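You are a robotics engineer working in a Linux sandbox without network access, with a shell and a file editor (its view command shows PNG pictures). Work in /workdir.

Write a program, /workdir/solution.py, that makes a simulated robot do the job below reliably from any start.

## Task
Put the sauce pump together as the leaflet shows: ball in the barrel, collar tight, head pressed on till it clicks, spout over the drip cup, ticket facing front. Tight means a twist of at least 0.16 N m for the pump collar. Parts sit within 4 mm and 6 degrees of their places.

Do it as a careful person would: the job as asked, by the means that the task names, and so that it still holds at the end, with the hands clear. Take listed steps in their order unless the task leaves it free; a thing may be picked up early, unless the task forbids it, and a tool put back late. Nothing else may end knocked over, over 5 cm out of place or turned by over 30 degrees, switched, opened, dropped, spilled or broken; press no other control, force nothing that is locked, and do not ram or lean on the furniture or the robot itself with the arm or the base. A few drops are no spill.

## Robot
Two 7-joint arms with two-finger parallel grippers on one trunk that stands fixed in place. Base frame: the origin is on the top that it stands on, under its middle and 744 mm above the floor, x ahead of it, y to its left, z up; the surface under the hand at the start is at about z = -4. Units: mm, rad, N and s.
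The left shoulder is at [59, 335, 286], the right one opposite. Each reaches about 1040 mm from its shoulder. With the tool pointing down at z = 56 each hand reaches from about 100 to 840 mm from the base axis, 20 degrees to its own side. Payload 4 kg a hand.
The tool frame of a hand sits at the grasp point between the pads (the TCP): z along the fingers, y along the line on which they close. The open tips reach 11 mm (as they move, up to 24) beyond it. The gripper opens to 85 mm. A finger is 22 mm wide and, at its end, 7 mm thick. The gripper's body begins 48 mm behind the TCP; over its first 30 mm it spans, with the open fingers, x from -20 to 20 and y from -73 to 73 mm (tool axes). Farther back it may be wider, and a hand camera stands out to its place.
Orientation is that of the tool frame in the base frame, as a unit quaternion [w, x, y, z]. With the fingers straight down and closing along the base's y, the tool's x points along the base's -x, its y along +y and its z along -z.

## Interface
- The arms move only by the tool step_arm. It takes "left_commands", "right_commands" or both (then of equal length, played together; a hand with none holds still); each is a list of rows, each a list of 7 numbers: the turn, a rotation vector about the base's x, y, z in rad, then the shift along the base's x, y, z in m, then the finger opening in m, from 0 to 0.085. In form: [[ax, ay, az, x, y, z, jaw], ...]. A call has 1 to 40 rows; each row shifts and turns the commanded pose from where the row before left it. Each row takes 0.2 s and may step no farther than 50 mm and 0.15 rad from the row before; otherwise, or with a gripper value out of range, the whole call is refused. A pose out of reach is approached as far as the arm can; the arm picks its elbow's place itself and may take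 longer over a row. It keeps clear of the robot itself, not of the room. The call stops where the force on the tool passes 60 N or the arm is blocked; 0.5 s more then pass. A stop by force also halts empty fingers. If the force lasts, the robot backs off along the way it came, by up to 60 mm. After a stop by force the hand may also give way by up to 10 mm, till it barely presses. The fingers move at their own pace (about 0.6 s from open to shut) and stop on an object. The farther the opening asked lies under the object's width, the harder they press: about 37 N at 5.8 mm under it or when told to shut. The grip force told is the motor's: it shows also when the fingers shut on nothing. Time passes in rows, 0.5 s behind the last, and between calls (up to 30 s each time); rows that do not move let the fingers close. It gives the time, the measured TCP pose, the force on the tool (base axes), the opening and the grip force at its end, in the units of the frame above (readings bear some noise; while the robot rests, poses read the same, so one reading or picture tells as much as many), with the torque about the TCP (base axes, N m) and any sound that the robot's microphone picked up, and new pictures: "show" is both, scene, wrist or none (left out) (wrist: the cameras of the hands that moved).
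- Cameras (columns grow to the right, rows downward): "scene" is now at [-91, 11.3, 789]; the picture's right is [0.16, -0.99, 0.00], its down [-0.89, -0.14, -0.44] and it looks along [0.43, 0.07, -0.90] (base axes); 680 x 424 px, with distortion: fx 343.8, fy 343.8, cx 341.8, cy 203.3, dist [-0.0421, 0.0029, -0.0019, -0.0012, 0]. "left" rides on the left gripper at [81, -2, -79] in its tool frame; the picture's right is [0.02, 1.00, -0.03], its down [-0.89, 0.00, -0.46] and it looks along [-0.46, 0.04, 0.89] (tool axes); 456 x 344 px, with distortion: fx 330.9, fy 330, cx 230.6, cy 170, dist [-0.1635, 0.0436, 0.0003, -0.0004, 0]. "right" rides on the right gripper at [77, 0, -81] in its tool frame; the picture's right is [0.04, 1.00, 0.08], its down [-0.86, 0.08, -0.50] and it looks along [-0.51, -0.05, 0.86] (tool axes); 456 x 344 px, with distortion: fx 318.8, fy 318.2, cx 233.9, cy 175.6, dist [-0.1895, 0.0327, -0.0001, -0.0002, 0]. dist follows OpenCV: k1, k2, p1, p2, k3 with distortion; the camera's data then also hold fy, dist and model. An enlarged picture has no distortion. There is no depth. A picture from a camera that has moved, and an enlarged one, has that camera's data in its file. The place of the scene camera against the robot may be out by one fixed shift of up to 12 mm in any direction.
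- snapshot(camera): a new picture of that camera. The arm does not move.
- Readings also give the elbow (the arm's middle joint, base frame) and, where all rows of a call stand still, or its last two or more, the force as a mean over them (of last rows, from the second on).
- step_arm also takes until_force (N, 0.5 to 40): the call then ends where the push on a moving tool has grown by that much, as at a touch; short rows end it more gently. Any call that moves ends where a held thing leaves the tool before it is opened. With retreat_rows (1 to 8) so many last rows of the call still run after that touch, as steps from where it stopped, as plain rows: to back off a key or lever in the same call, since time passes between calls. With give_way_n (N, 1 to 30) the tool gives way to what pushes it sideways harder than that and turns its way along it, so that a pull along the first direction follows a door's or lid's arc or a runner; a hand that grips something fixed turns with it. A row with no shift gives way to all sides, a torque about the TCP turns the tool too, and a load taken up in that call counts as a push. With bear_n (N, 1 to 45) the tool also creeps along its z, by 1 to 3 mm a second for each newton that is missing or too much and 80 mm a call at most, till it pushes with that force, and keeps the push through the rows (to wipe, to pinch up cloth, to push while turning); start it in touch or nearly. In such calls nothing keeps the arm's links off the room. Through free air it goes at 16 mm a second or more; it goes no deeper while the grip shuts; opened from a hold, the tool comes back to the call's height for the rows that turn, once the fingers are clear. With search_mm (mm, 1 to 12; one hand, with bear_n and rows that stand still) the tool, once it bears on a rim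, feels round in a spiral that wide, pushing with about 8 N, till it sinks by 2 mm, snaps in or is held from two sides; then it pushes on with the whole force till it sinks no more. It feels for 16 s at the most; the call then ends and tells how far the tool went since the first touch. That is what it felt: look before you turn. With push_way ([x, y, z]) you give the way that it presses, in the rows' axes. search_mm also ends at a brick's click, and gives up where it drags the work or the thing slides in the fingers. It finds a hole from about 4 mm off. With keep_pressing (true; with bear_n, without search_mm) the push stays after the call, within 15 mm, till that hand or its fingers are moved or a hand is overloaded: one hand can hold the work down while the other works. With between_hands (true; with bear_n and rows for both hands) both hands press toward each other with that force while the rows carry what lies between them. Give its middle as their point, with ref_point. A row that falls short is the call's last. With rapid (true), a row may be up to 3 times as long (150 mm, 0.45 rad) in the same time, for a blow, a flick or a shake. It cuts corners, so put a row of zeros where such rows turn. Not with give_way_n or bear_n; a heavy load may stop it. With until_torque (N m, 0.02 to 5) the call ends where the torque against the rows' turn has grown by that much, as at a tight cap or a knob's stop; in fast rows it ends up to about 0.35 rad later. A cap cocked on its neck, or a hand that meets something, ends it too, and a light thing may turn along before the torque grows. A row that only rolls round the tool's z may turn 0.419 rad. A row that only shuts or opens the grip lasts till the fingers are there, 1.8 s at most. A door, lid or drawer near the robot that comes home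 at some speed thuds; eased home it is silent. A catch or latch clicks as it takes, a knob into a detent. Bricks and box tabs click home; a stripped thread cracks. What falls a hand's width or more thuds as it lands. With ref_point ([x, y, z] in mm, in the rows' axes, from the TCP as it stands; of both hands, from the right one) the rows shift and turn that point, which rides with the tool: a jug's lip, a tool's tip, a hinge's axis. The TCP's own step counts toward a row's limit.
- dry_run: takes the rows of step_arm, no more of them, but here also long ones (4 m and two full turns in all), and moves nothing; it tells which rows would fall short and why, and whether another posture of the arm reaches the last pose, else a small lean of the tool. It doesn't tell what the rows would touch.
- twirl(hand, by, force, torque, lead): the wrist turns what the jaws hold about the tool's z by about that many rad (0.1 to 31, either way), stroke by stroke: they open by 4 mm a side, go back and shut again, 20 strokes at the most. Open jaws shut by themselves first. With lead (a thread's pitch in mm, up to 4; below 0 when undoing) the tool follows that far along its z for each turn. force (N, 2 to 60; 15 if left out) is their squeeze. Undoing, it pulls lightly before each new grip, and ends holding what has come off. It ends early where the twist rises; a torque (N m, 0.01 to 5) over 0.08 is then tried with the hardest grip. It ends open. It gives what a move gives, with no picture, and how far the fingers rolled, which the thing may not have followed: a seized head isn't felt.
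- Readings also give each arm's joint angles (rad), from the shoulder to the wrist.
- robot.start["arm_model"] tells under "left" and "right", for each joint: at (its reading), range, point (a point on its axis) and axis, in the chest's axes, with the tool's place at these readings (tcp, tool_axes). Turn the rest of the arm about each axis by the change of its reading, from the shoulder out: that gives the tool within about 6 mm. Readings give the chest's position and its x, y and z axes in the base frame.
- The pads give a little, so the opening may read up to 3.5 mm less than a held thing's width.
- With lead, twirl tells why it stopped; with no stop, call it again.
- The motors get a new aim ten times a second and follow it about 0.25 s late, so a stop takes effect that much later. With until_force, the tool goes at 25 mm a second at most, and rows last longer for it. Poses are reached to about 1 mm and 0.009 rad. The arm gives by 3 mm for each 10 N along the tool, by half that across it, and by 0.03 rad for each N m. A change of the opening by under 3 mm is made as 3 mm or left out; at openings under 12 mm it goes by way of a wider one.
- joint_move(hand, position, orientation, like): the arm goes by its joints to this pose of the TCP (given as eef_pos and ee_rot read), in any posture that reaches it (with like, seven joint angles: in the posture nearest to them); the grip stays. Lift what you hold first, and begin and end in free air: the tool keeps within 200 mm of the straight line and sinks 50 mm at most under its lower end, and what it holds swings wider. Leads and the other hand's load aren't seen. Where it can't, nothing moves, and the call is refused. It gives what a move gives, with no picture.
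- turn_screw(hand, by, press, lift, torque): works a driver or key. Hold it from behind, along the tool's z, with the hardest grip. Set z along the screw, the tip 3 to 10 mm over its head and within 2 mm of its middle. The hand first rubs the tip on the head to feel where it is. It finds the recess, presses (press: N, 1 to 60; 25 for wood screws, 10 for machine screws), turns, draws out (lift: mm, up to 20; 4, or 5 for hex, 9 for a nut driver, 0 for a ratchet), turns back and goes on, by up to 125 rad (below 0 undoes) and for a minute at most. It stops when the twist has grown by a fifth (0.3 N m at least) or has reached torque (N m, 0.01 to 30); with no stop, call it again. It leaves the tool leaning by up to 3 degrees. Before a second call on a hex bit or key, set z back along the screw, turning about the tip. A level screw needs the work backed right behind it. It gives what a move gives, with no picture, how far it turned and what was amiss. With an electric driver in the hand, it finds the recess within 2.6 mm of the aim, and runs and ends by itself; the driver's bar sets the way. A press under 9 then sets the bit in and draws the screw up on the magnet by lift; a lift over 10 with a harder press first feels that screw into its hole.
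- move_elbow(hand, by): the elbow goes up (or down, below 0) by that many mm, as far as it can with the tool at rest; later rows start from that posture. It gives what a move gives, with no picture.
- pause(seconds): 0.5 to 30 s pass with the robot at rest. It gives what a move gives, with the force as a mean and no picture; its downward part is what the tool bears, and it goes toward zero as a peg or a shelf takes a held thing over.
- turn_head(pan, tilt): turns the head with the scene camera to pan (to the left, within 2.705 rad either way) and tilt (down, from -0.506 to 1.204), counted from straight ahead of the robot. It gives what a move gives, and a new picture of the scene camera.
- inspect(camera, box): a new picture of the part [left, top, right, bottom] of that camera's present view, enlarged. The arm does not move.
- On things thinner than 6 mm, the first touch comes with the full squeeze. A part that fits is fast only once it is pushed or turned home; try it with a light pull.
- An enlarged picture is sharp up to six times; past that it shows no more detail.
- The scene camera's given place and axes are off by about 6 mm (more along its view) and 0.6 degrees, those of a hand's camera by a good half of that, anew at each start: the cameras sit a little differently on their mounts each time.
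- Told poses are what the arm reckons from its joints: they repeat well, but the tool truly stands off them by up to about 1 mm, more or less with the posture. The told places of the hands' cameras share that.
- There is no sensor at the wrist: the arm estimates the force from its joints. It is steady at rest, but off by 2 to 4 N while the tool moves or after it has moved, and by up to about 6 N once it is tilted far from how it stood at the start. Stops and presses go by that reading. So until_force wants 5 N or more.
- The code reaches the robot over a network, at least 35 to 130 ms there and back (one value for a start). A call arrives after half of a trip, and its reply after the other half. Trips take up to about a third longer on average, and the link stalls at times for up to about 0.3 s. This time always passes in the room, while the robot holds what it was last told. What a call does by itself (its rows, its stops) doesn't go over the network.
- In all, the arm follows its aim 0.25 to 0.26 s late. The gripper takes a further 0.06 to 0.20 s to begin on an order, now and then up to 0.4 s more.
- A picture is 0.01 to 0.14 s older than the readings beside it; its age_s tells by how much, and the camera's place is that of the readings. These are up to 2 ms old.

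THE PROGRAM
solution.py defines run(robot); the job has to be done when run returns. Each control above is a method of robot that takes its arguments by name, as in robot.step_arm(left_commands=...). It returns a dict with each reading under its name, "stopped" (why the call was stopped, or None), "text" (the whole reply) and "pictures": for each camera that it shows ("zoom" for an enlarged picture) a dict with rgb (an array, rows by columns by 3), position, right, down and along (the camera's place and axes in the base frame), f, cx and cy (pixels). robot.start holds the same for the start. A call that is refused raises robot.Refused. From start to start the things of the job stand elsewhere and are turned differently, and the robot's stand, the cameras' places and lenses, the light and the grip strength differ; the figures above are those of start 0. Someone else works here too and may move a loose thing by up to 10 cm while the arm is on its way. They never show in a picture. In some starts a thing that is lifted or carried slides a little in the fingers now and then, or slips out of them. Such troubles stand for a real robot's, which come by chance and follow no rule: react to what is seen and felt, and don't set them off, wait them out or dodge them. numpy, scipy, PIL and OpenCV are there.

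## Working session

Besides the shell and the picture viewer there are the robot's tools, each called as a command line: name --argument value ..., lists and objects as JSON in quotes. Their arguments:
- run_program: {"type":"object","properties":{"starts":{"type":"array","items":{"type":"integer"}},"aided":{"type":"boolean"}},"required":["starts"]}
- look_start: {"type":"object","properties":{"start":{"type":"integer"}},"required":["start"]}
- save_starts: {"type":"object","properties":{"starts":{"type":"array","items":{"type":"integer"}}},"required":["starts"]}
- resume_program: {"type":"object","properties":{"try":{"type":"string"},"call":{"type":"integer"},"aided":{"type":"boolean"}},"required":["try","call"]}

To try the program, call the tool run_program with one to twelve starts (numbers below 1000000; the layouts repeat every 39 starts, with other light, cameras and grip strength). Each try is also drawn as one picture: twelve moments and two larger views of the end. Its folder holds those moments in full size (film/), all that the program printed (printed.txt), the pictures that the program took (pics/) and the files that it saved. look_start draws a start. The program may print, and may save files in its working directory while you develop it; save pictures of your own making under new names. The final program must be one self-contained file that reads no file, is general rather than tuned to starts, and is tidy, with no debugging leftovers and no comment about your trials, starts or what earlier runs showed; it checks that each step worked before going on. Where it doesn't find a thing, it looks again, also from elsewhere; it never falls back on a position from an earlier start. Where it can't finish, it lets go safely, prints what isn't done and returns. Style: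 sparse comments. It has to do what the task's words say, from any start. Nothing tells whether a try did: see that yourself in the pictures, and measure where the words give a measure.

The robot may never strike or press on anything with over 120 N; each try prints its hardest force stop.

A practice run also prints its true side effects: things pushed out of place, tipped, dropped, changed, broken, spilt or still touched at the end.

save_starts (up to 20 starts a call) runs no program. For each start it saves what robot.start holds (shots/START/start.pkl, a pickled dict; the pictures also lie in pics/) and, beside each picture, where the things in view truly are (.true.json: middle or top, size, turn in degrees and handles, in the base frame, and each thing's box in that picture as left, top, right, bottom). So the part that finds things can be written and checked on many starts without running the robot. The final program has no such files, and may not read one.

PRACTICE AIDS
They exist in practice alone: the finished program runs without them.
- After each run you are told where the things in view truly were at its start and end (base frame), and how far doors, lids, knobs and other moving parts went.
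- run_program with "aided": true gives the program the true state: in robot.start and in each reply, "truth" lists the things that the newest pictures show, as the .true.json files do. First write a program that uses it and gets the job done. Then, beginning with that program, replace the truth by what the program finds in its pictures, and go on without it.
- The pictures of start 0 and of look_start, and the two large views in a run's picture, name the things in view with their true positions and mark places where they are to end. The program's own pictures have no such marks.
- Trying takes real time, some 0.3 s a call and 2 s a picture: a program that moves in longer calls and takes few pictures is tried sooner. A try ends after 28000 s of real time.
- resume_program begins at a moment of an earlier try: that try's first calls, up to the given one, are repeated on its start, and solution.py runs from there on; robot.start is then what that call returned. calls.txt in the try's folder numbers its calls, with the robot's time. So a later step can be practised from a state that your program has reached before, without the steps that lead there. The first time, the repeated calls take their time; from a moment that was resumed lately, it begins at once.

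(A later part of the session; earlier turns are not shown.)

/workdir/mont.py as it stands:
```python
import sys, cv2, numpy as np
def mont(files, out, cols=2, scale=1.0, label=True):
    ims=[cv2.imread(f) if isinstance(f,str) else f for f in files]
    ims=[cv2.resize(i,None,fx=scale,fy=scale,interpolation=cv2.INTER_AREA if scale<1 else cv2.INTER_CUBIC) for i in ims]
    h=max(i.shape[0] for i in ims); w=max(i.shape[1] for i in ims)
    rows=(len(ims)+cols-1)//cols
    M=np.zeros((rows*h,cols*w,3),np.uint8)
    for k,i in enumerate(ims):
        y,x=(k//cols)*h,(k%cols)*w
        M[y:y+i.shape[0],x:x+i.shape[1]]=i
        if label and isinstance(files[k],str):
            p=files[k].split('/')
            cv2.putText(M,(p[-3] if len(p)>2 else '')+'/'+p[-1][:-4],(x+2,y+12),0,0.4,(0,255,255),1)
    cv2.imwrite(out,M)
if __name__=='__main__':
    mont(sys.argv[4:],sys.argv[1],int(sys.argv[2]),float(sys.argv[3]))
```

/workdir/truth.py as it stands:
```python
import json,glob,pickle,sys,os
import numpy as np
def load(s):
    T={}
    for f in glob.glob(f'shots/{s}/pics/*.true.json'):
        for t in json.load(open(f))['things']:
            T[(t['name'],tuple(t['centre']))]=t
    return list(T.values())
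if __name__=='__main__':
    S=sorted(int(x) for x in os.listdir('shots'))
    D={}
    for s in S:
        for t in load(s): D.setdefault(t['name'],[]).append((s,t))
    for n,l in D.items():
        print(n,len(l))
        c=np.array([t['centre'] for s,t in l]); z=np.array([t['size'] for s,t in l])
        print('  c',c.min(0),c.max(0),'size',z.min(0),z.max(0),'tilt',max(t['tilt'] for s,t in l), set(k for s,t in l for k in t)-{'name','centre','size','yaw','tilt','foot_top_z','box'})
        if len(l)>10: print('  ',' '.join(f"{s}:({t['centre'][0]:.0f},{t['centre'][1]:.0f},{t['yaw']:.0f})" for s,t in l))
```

View /workdir/v/a.png

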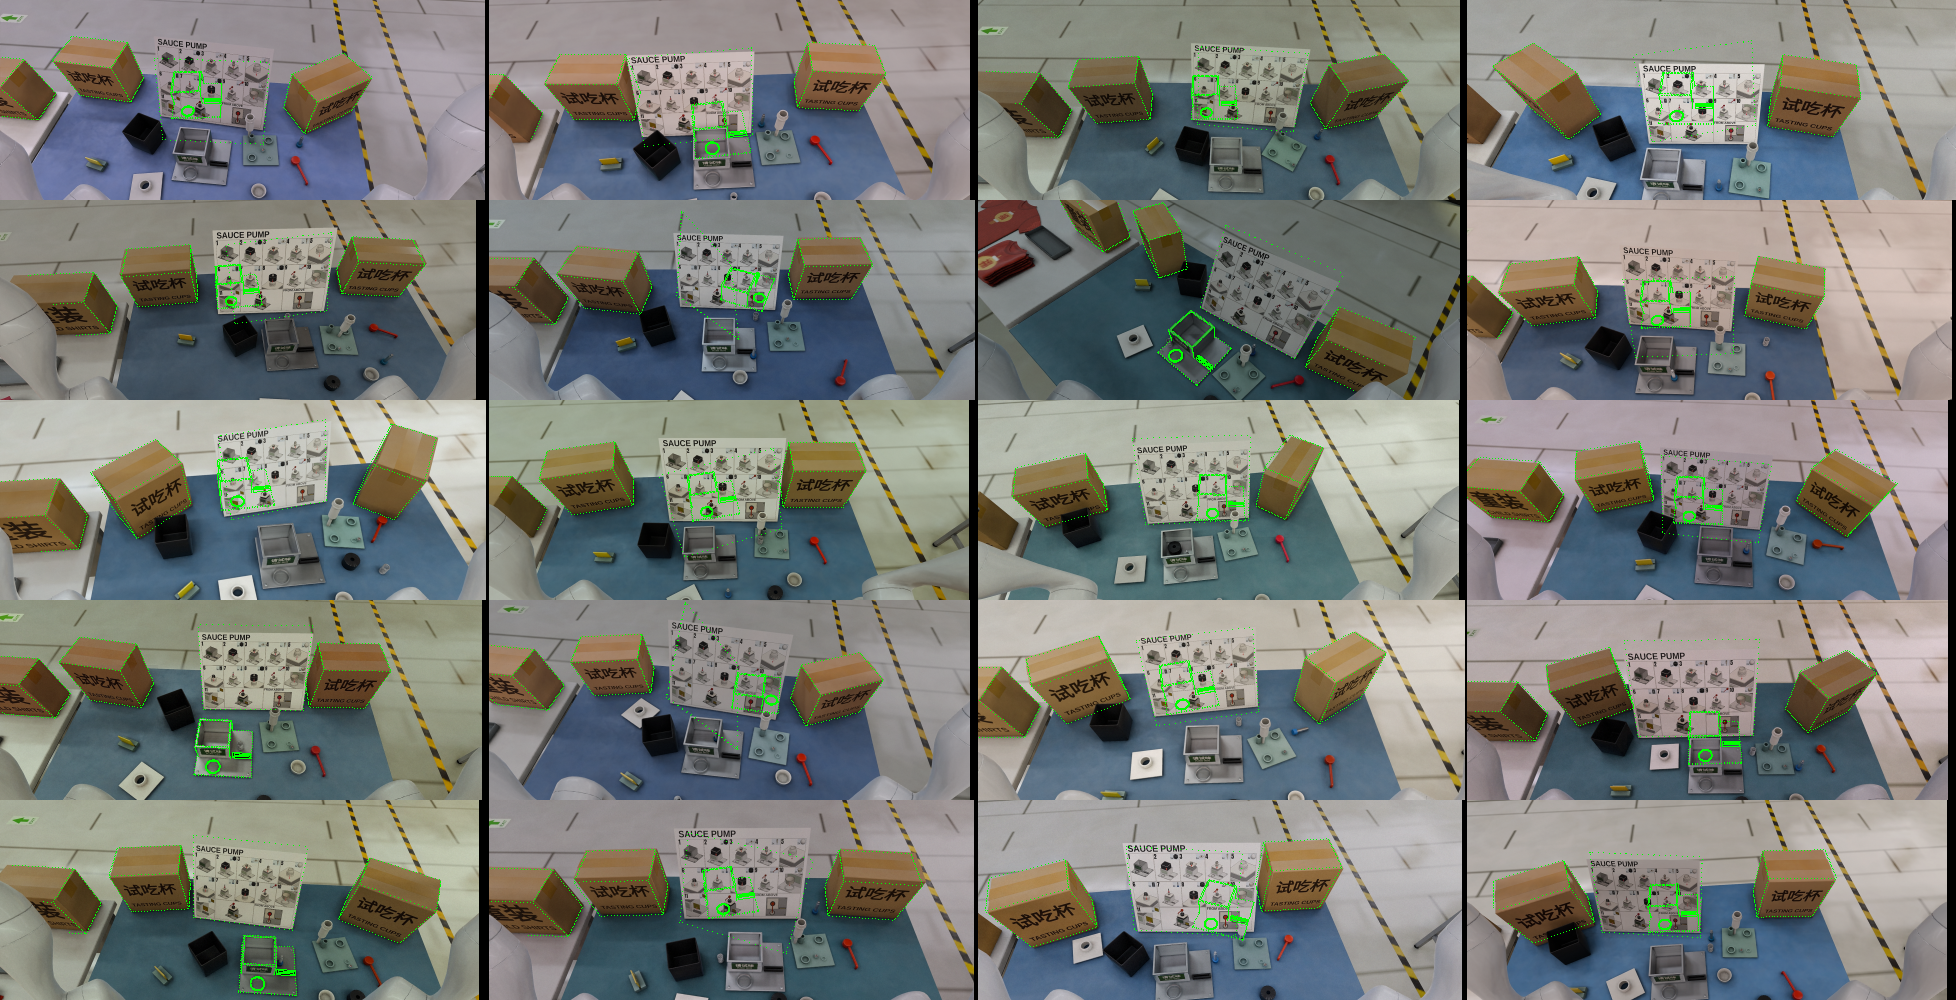

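```bash
cd /workdir && ls && wc -l src/*.py && cat build.py dev.py ds.py
```

```text
__pycache__
ba.py
ba0.pkl
ba2.py
build.py
col.pkl
dev.py
ds.py
mont.py
p_survey.py
pics
probe_lib.py
pv.py
runs
shots
solution.py
src
start0
t1.py
t2.py
t3.py
t4.py
t5.py
t6.py
t7.py
truth.py
v
  323 src/10_geometry.py
  124 src/20_models.py
  317 src/30_vision.py
  136 src/40_world.py
  127 src/50_robot.py
 1027 total
import glob,sys
def text(extra=()):
    return ''.join(open(f).read() for f in sorted(glob.glob('/workdir/src/[0-9]*.py')))+''.join('\n'+open(f).read() for f in extra)
if __name__=='__main__':
    open('/workdir/solution.py','w').write(text(sys.argv[1:]))
import sys; sys.path.insert(0,'/workdir')
import glob as _g
for _f in sorted(_g.glob('/workdir/src/[0-9]*.py')): exec(compile(open(_f).read(),_f,'exec'))
import pickle,time,json,os,glob
from mont import mont
np.set_printoptions(precision=2,suppress=True,linewidth=170)
def overlay(pic,bodies,text='',k=1,col=(0,255,0)):
    im=cv2.cvtColor(np.clip(pic.image,0,255).astype(np.uint8),cv2.COLOR_RGB2BGR)
    im=cv2.resize(im,None,fx=k,fy=k,interpolation=cv2.INTER_CUBIC if k>=1 else cv2.INTER_AREA)
    for b in bodies:
        _,px,n=pic.outline(b)
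        for p,q in zip((px+0.5)*k-0.5,n):
            t=np.array([q[1],-q[0]])*1.2
            cv2.line(im,tuple(np.round((p-t)*16).astype(int).tolist()),tuple(np.round((p+t)*16).astype(int).tolist()),col,1,cv2.LINE_8,4)
    cv2.putText(im,text,(2,12),0,0.45,(0,0,0),3);cv2.putText(im,text,(2,12),0,0.45,(0,255,255),1)
    return im
from dev import *
import truth as _t
NM={'square sauce pot':'pot','sauce pot lid':'lid','pump barrel':'barrel','valve ball':'ball','pump spring':'spring','pump plunger':'plunger','drip cup':'cup','oyster sauce ticket':'ticket','pump collar':'collar','pump head':'head','ticket rest':'rest','draining board':'board','leaflet':'leaflet','tasting cups carton':'carton','child shirts carton':'carton'}
RUNS={int(d.split('start')[1])%39:d for d in sorted(glob.glob('/workdir/runs/01[567]_start*'))}
def load(l):
    S,D=pickle.load(open(RUNS[l]+'/data.pkl','rb')); T={}
    L=_t.load(l)
    for r in [S]+[d[3] for d in D]:
        t=r.get('truth',[]); L+=t['things'] if isinstance(t,dict) else t
    for t in L:
        n=NM.get(t['name'])
        if n=='carton': n+=('X' if 'child' in t['name'] else 'L' if t['centre'][1]>0 else 'R')
        if n: T[n]=t
    return S,D,T
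def tbody(n,t,T):
    k=n[:6] if n.startswith('carton') else n
    sc=T['pot']['size'][2]/101*0.5+T['barrel']['size'][2]/128.9*0.5
    if k=='carton': sc=t['size'][2]/200
    if k=='leaflet': sc=t['size'][0]/420
    b=Body(n,SHAPES[k],upright((0,0,0),np.radians(t['yaw']+(0 if n=='spring' else 90))),sc)
    if t['tilt']>45: return None
    c=b.middle
    return b.moved(shifted(b.at,np.r_[np.array(t['centre'][:2])-c[:2],t['foot_top_z'][0]]))
class FakeRobot:
    Refused=RuntimeError
    def __init__(s,S): s.start=S
def setup(l):
    S,D,T=load(l); rig=Rig(FakeRobot(S)); P=[]
    for tag,cam,d,r in D:
        rig.readings.update(r)
        lens=rig.scene if cam=='scene' else rig.arms[cam=='right'].lens
        p=Picture(d,lens,[b for a in rig.arms for b in a.bodies()+[a.base()]]+[MAST]); p.tag=tag; p.readings=r; P.append(p)
    return rig,P,T
```

```bash
cd /workdir && cat src/10_geometry.py src/20_models.py
```

```text
"""Assembles the sauce pump with two arms.

Parts are found by fitting solid models to enlarged camera pictures, moved along
collision-checked paths, and measured again in the hand and in their seats.
Lengths are in mm, angles in rad, poses are 4 x 4 matrices in the base frame.
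"""
import itertools
from collections import namedtuple
from functools import cached_property

import cv2
import numpy as np
from scipy.optimize import minimize
from scipy.spatial.transform import Rotation

PI = np.pi
EX, EY, EZ = np.eye(3)
HERE = np.eye(4)
DOWN = np.diag([1.0, -1.0, -1.0])


# ---------------------------------------------------------------- geometry

def norm(v):
    return np.sqrt(np.sum(np.square(v), axis=-1))


def unit(v):
    return v / np.maximum(norm(v), 1e-12)[..., None]


def wrap(angle, period=2 * PI):
    return (angle + period / 2) % period - period / 2


def heading(v):
    return np.arctan2(v[1], v[0])


def level(angle):
    return np.array([np.cos(angle), np.sin(angle), 0.0])


def turn(rotvec):
    return cv2.Rodrigues(np.asarray(rotvec, float))[0]


def rotvec_of(R):
    return Rotation.from_matrix(R).as_rotvec()


def swing(a, b):
    """The shortest rotation vector that takes direction a to direction b."""
    axis = np.cross(a, b)
    return unit(axis) * np.arctan2(norm(axis), np.dot(a, b))


def pose(p=(0, 0, 0), R=None):
    T = np.eye(4)
    T[:3, 3] = p
    if R is not None:
        T[:3, :3] = R
    return T


def upright(p, yaw=0.0):
    return pose(p, turn(EZ * yaw))


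def shifted(T, by):
    return pose(T[:3, 3] + by, T[:3, :3])


def inverse(T):
    return pose(-T[:3, :3].T @ T[:3, 3], T[:3, :3].T)


def apply(T, points):
    return np.asarray(points) @ T[:3, :3].T + T[:3, 3]


def circle(count):
    a = np.arange(count) * 2 * PI / count
    return np.c_[np.cos(a), np.sin(a), np.zeros(count)]


def slab(origin, ways, low, high):
    """Where rays enter and leave the range from low to high."""
    ways = np.where(np.abs(ways) < 1e-9, 1e-9, ways)
    a, b = (low - origin) / ways, (high - origin) / ways
    return np.minimum(a, b), np.maximum(a, b)


def first_hit(outer, inner=None):
    enter, leave = outer
    if inner is not None:
        in_hollow = (inner[0] <= enter + 1e-6) & (inner[1] > enter)
        enter = np.where(in_hollow, inner[1], enter)
    return np.where((enter < leave - 1e-6) & (enter > 0), enter, np.inf)


class Round:
    """A cylinder or cone about z, with an optional bore. Radii may be (foot, top) pairs."""

    def __init__(self, paint, z, radius, bore=0.0, at=HERE, rims=(0, 1), sides=True):
        self.paint, self.z, self.rims, self.sides = paint, np.array(z, float), rims, sides
        self.radius, self.bore, self.at = np.ones(2) * radius, np.ones(2) * bore, at

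    def edges(self, eye):
        ring = circle(int(np.clip(self.radius.max() // 4 * 8 + 12, 20, 56)))
        points, ways = [], []
        for end in self.rims:
            for radius in (self.radius[end], self.bore[end]):
                if radius > 0:
                    points.append(ring * radius + EZ * self.z[end])
                    ways.append(np.cross(EZ, ring))
        if self.sides:
            slope = np.diff(self.radius)[0] / np.ptp(self.z)
            reach = (self.radius[0] + slope * (eye[2] - self.z[0])) / max(norm(eye[:2]), 1e-6)
            count = int(np.clip(np.ptp(self.z) // 2, 3, 20))
            share = (np.arange(count)[:, None] + 0.5) / count
            for side in (-1, 1) if abs(reach) < 1 else ():
                out = level(heading(eye) + side * np.arccos(reach))
                foot, top = (out * r + EZ * z for r, z in zip(self.radius, self.z))
                points.append(foot + share * (top - foot))
                ways.append(np.tile(unit(top - foot), (count, 1)))
        return points, ways

    def _span(self, origin, ways, radius):
        enter, leave = slab(origin[2], ways[:, 2], *self.z)
        slope = (radius[1] - radius[0]) / np.ptp(self.z)
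        here, growth = radius[0] + slope * (origin[2] - self.z[0]), slope * ways[:, 2]
        a = ways[:, 0] ** 2 + ways[:, 1] ** 2 - growth ** 2
        a = np.where(np.abs(a) < 1e-12, 1e-12, a)
        b = ways[:, :2] @ origin[:2] - here * growth
        square = b * b - a * (origin[:2] @ origin[:2] - here * here)
        root = np.sqrt(np.maximum(square, 0))
        near = np.where((a < 0) & (growth < 0), -np.inf, (-b - root) / a)
        far = np.where((a < 0) & (growth > 0), np.inf, (-b + root) / a)
        return np.maximum(enter, near), np.minimum(leave, far)

    def hit(self, origin, ways):
        inner = self._span(origin, ways, self.bore) if self.bore.any() else None
        return first_hit(self._span(origin, ways, self.radius), inner)

    def distance(self, points):
        r, z = norm(points[:, :2]), points[:, 2]
        across = r - np.interp(z, self.z, self.radius)
        if self.bore.any():
            across = np.maximum(across, np.interp(z, self.z, self.bore) - r)
        along = np.maximum(self.z[0] - z, z - self.z[1])
        outside = np.hypot(np.maximum(across, 0), np.maximum(along, 0))
        return outside + np.minimum(np.maximum(across, along), 0)

    def skin(self, gap):
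        ring = circle(max(8, int(2 * PI * self.radius.max() / gap)))
        heights = np.linspace(*self.z, int(np.ptp(self.z) / gap) + 2)
        return np.vstack([ring * np.interp(z, self.z, self.radius) + EZ * z for z in heights])


class Coil(Round):
    """A helix of wire. Its core passes the given heights after the given numbers of turns."""

    def __init__(self, paint, radius, wire, turns, heights):
        super().__init__(paint, (0, heights[-1] + wire), radius, radius - 2 * wire)
        run = np.linspace(0, turns[-1], 17 * turns[-1])
        core = np.c_[np.cos(2 * PI * run), np.sin(2 * PI * run)] * (radius - wire)
        self.core, self.wire = np.c_[core, np.interp(run, turns, heights)], wire
        self.veil = Round(paint, self.z + (3 * wire, -3 * wire), self.bore, self.bore - 0.1)

    def edges(self, eye):
        ways = unit(np.gradient(self.core, axis=0))
        aside = unit(np.cross(ways, self.core - eye)) * self.wire
        return [self.core + aside, self.core - aside], [ways, ways]

    def hit(self, origin, ways):
        return self.veil.hit(origin, ways)


class Block:
    """A box, optionally hollow along z. A corner radius hides its upright edges."""

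    def __init__(self, paint, x, y, z, wall=None, corner=0.0, at=HERE, rims=(0, 1)):
        self.paint, self.corner, self.at, self.rims = paint, corner, at, rims
        self.low, self.high = np.sort(np.array([x, y, z], float)).T
        self.wall = None if wall is None else np.append(np.ones(2) * wall, 0)

    def edges(self, eye):
        points, ways = [], []
        boxes = [(self.low, self.high)]
        if self.wall is not None:
            boxes.append((self.low + self.wall, self.high - self.wall))
        for index, box in enumerate(boxes if self.rims else ()):
            for axis in range(2 if self.corner or index else 3):
                start, stop = box[0][axis] + self.corner, box[1][axis] - self.corner
                count = int(np.clip((stop - start) // 2, 2, 20))
                run = start + (np.arange(count) + 0.5) / count * (stop - start)
                choices = [(0, 1), (0, 1), self.rims]
                choices[axis] = (0,)
                for ends in itertools.product(*choices):
                    line = np.tile([box[e][k] for k, e in enumerate(ends)], (count, 1))
                    line[:, axis] = run
                    points.append(line)
                    ways.append(np.tile(np.eye(3)[axis], (count, 1)))
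        return points, ways

    def hit(self, origin, ways):
        def span(inset):
            enter, leave = slab(origin, ways, self.low + inset, self.high - inset)
            return enter.max(1), leave.min(1)
        return first_hit(span(0), None if self.wall is None else span(self.wall))

    def distance(self, points):
        gaps = np.maximum(self.low - points, points - self.high)
        result = norm(np.maximum(gaps, 0)) + np.minimum(gaps.max(1), 0)
        if self.wall is not None:
            result = np.maximum(result, -(gaps + self.wall)[:, :2].max(1))
        return result

    def skin(self, gap):
        runs = [np.linspace(a, b, int((b - a) / gap) + 2) for a, b in zip(self.low, self.high)]
        grid = np.stack(np.meshgrid(*runs), -1).reshape(-1, 3)
        on_face = (grid == self.low) | (grid == self.high)
        return grid[on_face[:, :3 if self.wall is None else 2].any(1)]


class Sphere:
    def __init__(self, paint, radius, at=HERE):
        self.paint, self.radius, self.at = paint, radius, at

    def edges(self, eye):
        way, share = unit(eye), self.radius / norm(eye)
        ring = circle(36) @ turn(swing(EZ, way)).T
        return [self.radius * (way * share + ring * np.sqrt(1 - share ** 2))], [np.cross(way, ring)]

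    def hit(self, origin, ways):
        b = ways @ origin
        root = np.sqrt(np.maximum(b * b - origin @ origin + self.radius ** 2, 0))
        return first_hit((-b - root, -b + root))

    def distance(self, points):
        return norm(points) - self.radius

    def skin(self, gap):
        ring = circle(max(8, int(2 * PI * self.radius / gap) // 4 * 4)) * self.radius
        return np.vstack([np.roll(ring, k, axis=1) for k in range(3)])


class Body:
    """A named set of solids with a pose and a size factor."""

    def __init__(self, name, solids, at=HERE, scale=1.0, hull=None):
        self.name, self.solids, self.at, self.scale = name, solids, at, scale
        self.hull = np.vstack([apply(s.at, s.skin(1e3)) for s in solids]) if hull is None else hull

    def moved(self, at, scale=None):
        return Body(self.name, self.solids, at, scale or self.scale, self.hull)

    @property
    def origin(self):
        return self.at[:3, 3]

    @property
    def axis(self):
        return self.at[:3, 2]

    @property
    def yaw(self):
        return heading(self.at[:3, 0])

    @cached_property
    def corners(self):
        return self.point(self.hull)

    @cached_property
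    def middle(self):
        return self.point((self.hull.min(0) + self.hull.max(0)) / 2)

    @cached_property
    def reach(self):
        return norm(self.corners - self.middle).max()

    def point(self, local):
        return apply(self.at, np.multiply(local, self.scale))

    def _local(self, solid, points):
        return apply(inverse(solid.at), apply(inverse(self.at), points) / self.scale)

    def edges(self, eye):
        points, ways = [], []
        for solid in self.solids:
            p, w = solid.edges(self._local(solid, eye))
            if p:
                points.append(self.point(apply(solid.at, np.vstack(p))))
                ways.append(np.vstack(w) @ (self.at @ solid.at)[:3, :3].T)
        return np.vstack(points), np.vstack(ways)

    def hits(self, eye, ways):
        """Ray lengths to each solid, one row a solid."""
        return self.scale * np.array([s.hit(self._local(s, eye), ways @ (self.at @ s.at)[:3, :3])
                                      for s in self.solids])

    def distance(self, points):
        return self.scale * np.min([s.distance(self._local(s, points)) for s in self.solids], 0)

    def skin(self, gap):
        return self.point(np.vstack([apply(s.at, s.skin(gap)) for s in self.solids]))


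def ray_lengths(bodies, eye, ways):
    lengths = np.full(len(ways), np.inf)
    for body in bodies:
        toward = body.middle - eye
        near = toward @ toward - (ways @ toward) ** 2 < 1.2 * body.reach ** 2
        if near.any():
            lengths[near] = np.minimum(lengths[near], body.hits(eye, ways[near]).min(0))
    return lengths


def in_sight(points, eye, bodies, slack=1.0):
    return ray_lengths(bodies, eye, unit(points - eye)) > norm(points - eye) - slack


# ---------------------------------------------------------------- models, at nominal size

def both(half):
    return -half, half


def on(x, y, z=0.0):
    return pose((x, y, z))


def rod(start, end, radius):
    way = end - start
    return Round("robot", (-radius, norm(way) + radius), radius, at=pose(start, turn(swing(EZ, way))))


SHAPES = {
    "stand": [Block("steel", (-127, 62.8), (-136.3, 63.5), (0, 5)),
              Block("steel", both(58.25), both(58.25), (5, 80), wall=5.5, rims=(1,)),
              Round("steel", (5, 10), 25.5, 23, on(-95, 0)),
              Block("black", both(7.4), both(32.7), (5, 18.5), wall=(4.6, 5), at=on(-48.6, -100))],
    "pot": [Block("black", both(49.9), both(49.9), (0, 100.6), wall=3, corner=6),
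            Block("black", both(47), both(47), (0, 3), rims=())],
    "lid": [Block("white", both(46), both(46), (0, 5.7), rims=()),
            Block("white", both(54), both(54), (5.7, 8.8)),
            Round("white", (8.8, 27.8), 19.1, 15.6, rims=(1,))],
    "barrel": [Round("white", (0, 48), 5.8, rims=(0,)),
               Round("white", (48, 55.8), (5.8, 15), rims=()),
               Round("white", (55.8, 113.6), 15, 11.9, rims=(0,)),
               Round("white", (113.6, 116.5), 18.8, 11.9),
               Round("white", (116.5, 128.9), 15, 11.9, rims=(1,))],
    "ball": [Sphere("chrome", 6.65, on(0, 0, 6.65))],
    "spring": [Coil("wire", 10.4, 0.6, (0, 1, 7, 8), (0.8, 2.95, 31.8, 33.9))],
    "plunger": [Round("blue", (0, 12.6), 11.3),
                Round("mirror", (12.6, 56.6), 5.75),
                Round("mirror", (56.6, 65.4), 4.25, rims=(1,)),
                Round("chrome", (65.4, 66.7), (4.25, 3.15), rims=(1,), sides=False)],
    "collar": [Round("black", (0, 26), 25.2, 20, rims=(0,)),
               Round("black", (26, 30.3), 25.2, 6.7, rims=(1,))],
    "head": [Round("red", (0, 9.75), 10.9, rims=(0,)),
             Round("red", (9.75, 23.6), 16.25),
             Round("red", (23.6, 26), (15, 10), rims=(), sides=False),
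             Round("red", (16, 95), 4.2, at=pose((0, 0, 17.1), turn(EY * -1.591)), rims=()),
             Sphere("red", 4.2, on(-94.3, 0, 15.2)),
             Round("red", (1, 15), 4.2, at=on(-94.3, 0), rims=())],
    "cup": [Round("white", (0, 3), (21.05, 21.45), rims=(0,)),
            Round("white", (3, 9.5), (21.45, 22.3), (18.7, 19.5), rims=()),
            Round("white", (9.5, 24.6), (22.3, 26.05), (19.5, 23.3), rims=(1,))],
    "ticket": [Block("yellow", both(1.8), both(26.1), (0, 44.2))],
    "rest": [Block("green", (2.7, 19.1), both(33.6), (0, 14.7)),
             Block("green", (-19.1, -2.7), both(33.6), (0, 14.7)),
             Block("green", both(2.7), both(33.6), (0, 5), rims=())],
    "board": [Block("green", both(67), both(67), (0, 5)),
              Round("green", (5, 43.8), 10.3, 6.3, on(38.7, 33.8), rims=(1,)),
              Round("green", (5, 13), 16.1, 12.2, on(38.7, -33.8), rims=(1,)),
              Round("green", (5, 13), 15.7, 11.8, on(-38.7, 33.8), rims=(1,)),
              Round("green", (5, 7.3), 9.2, 5.5, on(-38.7, -33.8), rims=(1,), sides=False)],
}

# How a thing is found: a paint that shows in a spot of some radius round an anchor point, the search span and
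# step, its turn symmetry (0 is round) and the turns from upright into the other ways that it can lie.
Looks = namedtuple("Looks", "paint anchor radius span step symmetry lying")
LOOKS = {
    "stand": Looks("steel", (-25, -25, 30), 70, 50, 3.5, 1, []),
    "board": Looks("green", (0, 0, 5), 50, 25, 2.5, 1, []),
    "rest": Looks("green", (0, 0, 10), 20, 16, 1.7, 2, []),
    "pot": Looks("black", (0, 0, 50), 45, 25, 2.5, 4, [EY * PI / 2]),
    "lid": Looks("white", (0, 0, 10), 40, 30, 2.5, 4, [EY * PI]),
    "barrel": Looks("white", (0, 0, 90), 12, 24, 1.7, 0, [EY * 1.51]),
    "ball": Looks("chrome", (0, 0, 6.65), 4, 12, 0.9, 0, []),
    "spring": Looks("wire", (0, 0, 17), 9, 14, 1.3, 0, [EY * PI / 2]),
    "plunger": Looks("blue", (0, 0, 7), 8, 14, 1.3, 0, [EY * 1.69]),
    "collar": Looks("black", (0, 0, 15), 20, 20, 1.7, 0, [EY * PI, EY * PI / 2]),
    "head": Looks("red", (0, 0, 17), 13, 10, 2.0, 1, [EX * PI, EX * PI / 2, EX * -PI / 2]),
    "cup": Looks("white", (0, 0, 12), 20, 24, 1.7, 0, [EY * PI, EY * 1.37]),
    "ticket": Looks("yellow", (0, 0, 25), 8, 18, 1.3, 2, [EY * PI / 2]),
}

MAST = Body("mast", [Round("robot", (0, 60), 62),
                     Round("robot", (60, 130), 30),
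                     Block("robot", (-115, 60), both(26), (128, 152)),
                     rod(np.array([-22, 0, 160]), np.array([-150, 0, 620]), 22)])
WRIST_TO_TCP = 309.5


def leaflet_shape(stretch):
    return [Block("paper", (0, 2), both(210), (0, 323 * stretch), at=pose((-70, 0, 2), turn(EY * 0.61)))]


def carton_shape(stretch):
    return [Block("brown", both(75), both(120), (0, 200 * stretch))]


def fingertip(jaw):
    """How far the fingertips reach beyond the TCP at an opening."""
    return np.sqrt(57.3 ** 2 - (jaw / 2 - 5.6) ** 2) - 33.25


def hand_model(name, jaw, at=HERE):
    """The gripper with its camera and wrist. Only the pads carry edges."""
    tip, half, span = fingertip(jaw), jaw / 2, 62 + 12 * jaw / 85
    plain = dict(rims=())
    solids = []
    for side in (1, -1):
        def out(a, b):
            return side * (half + a), side * (half + b)
        solids += [Block("robot", both(11), out(0, 1.57), (tip - 37.44, tip - 5), rims=(0,)),
                   Block("robot", (5, 11), out(1.57, 6.61), (tip - 37.44, tip - 5), rims=(0,)),
                   Block("robot", both(10.9), out(0.1, 6.5), (tip - 37, tip), **plain),
                   Block("robot", both(7), out(2, 13.5), (tip - 40, tip - 6), **plain),
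                   Block("robot", both(14), out(2, 22), (tip - 46, tip - 38.5), **plain),
                   Block("robot", both(14), out(2, 31), (-48, tip - 44), **plain),
                   Block("robot", both(19.5), out(1, 14), (-48, tip - 41), **plain),
                   Block("robot", both(14), out(2, (31 + span - half) / 2), (-48, tip - 51), **plain),
                   Block("robot", both(14), out(2, span - half), (-48, -42), **plain)]
    solids += [Block("robot", both(20), both(span), (-95, -48), **plain),
               Block("robot", both(33), both(43), (-98, -62), **plain),
               Round("robot", (-135, -98), 39, rims=(), sides=False),
               Round("robot", (-360, -135), 47, rims=(), sides=False),
               Block("robot", (-56, -30), both(25), (-124, -82), **plain),
               Block("robot", (30, 100), both(24), (-125, -76), **plain),
               Block("robot", (37, 80), both(46), (-177, -135), **plain)]
    return Body(name, solids, at)
```

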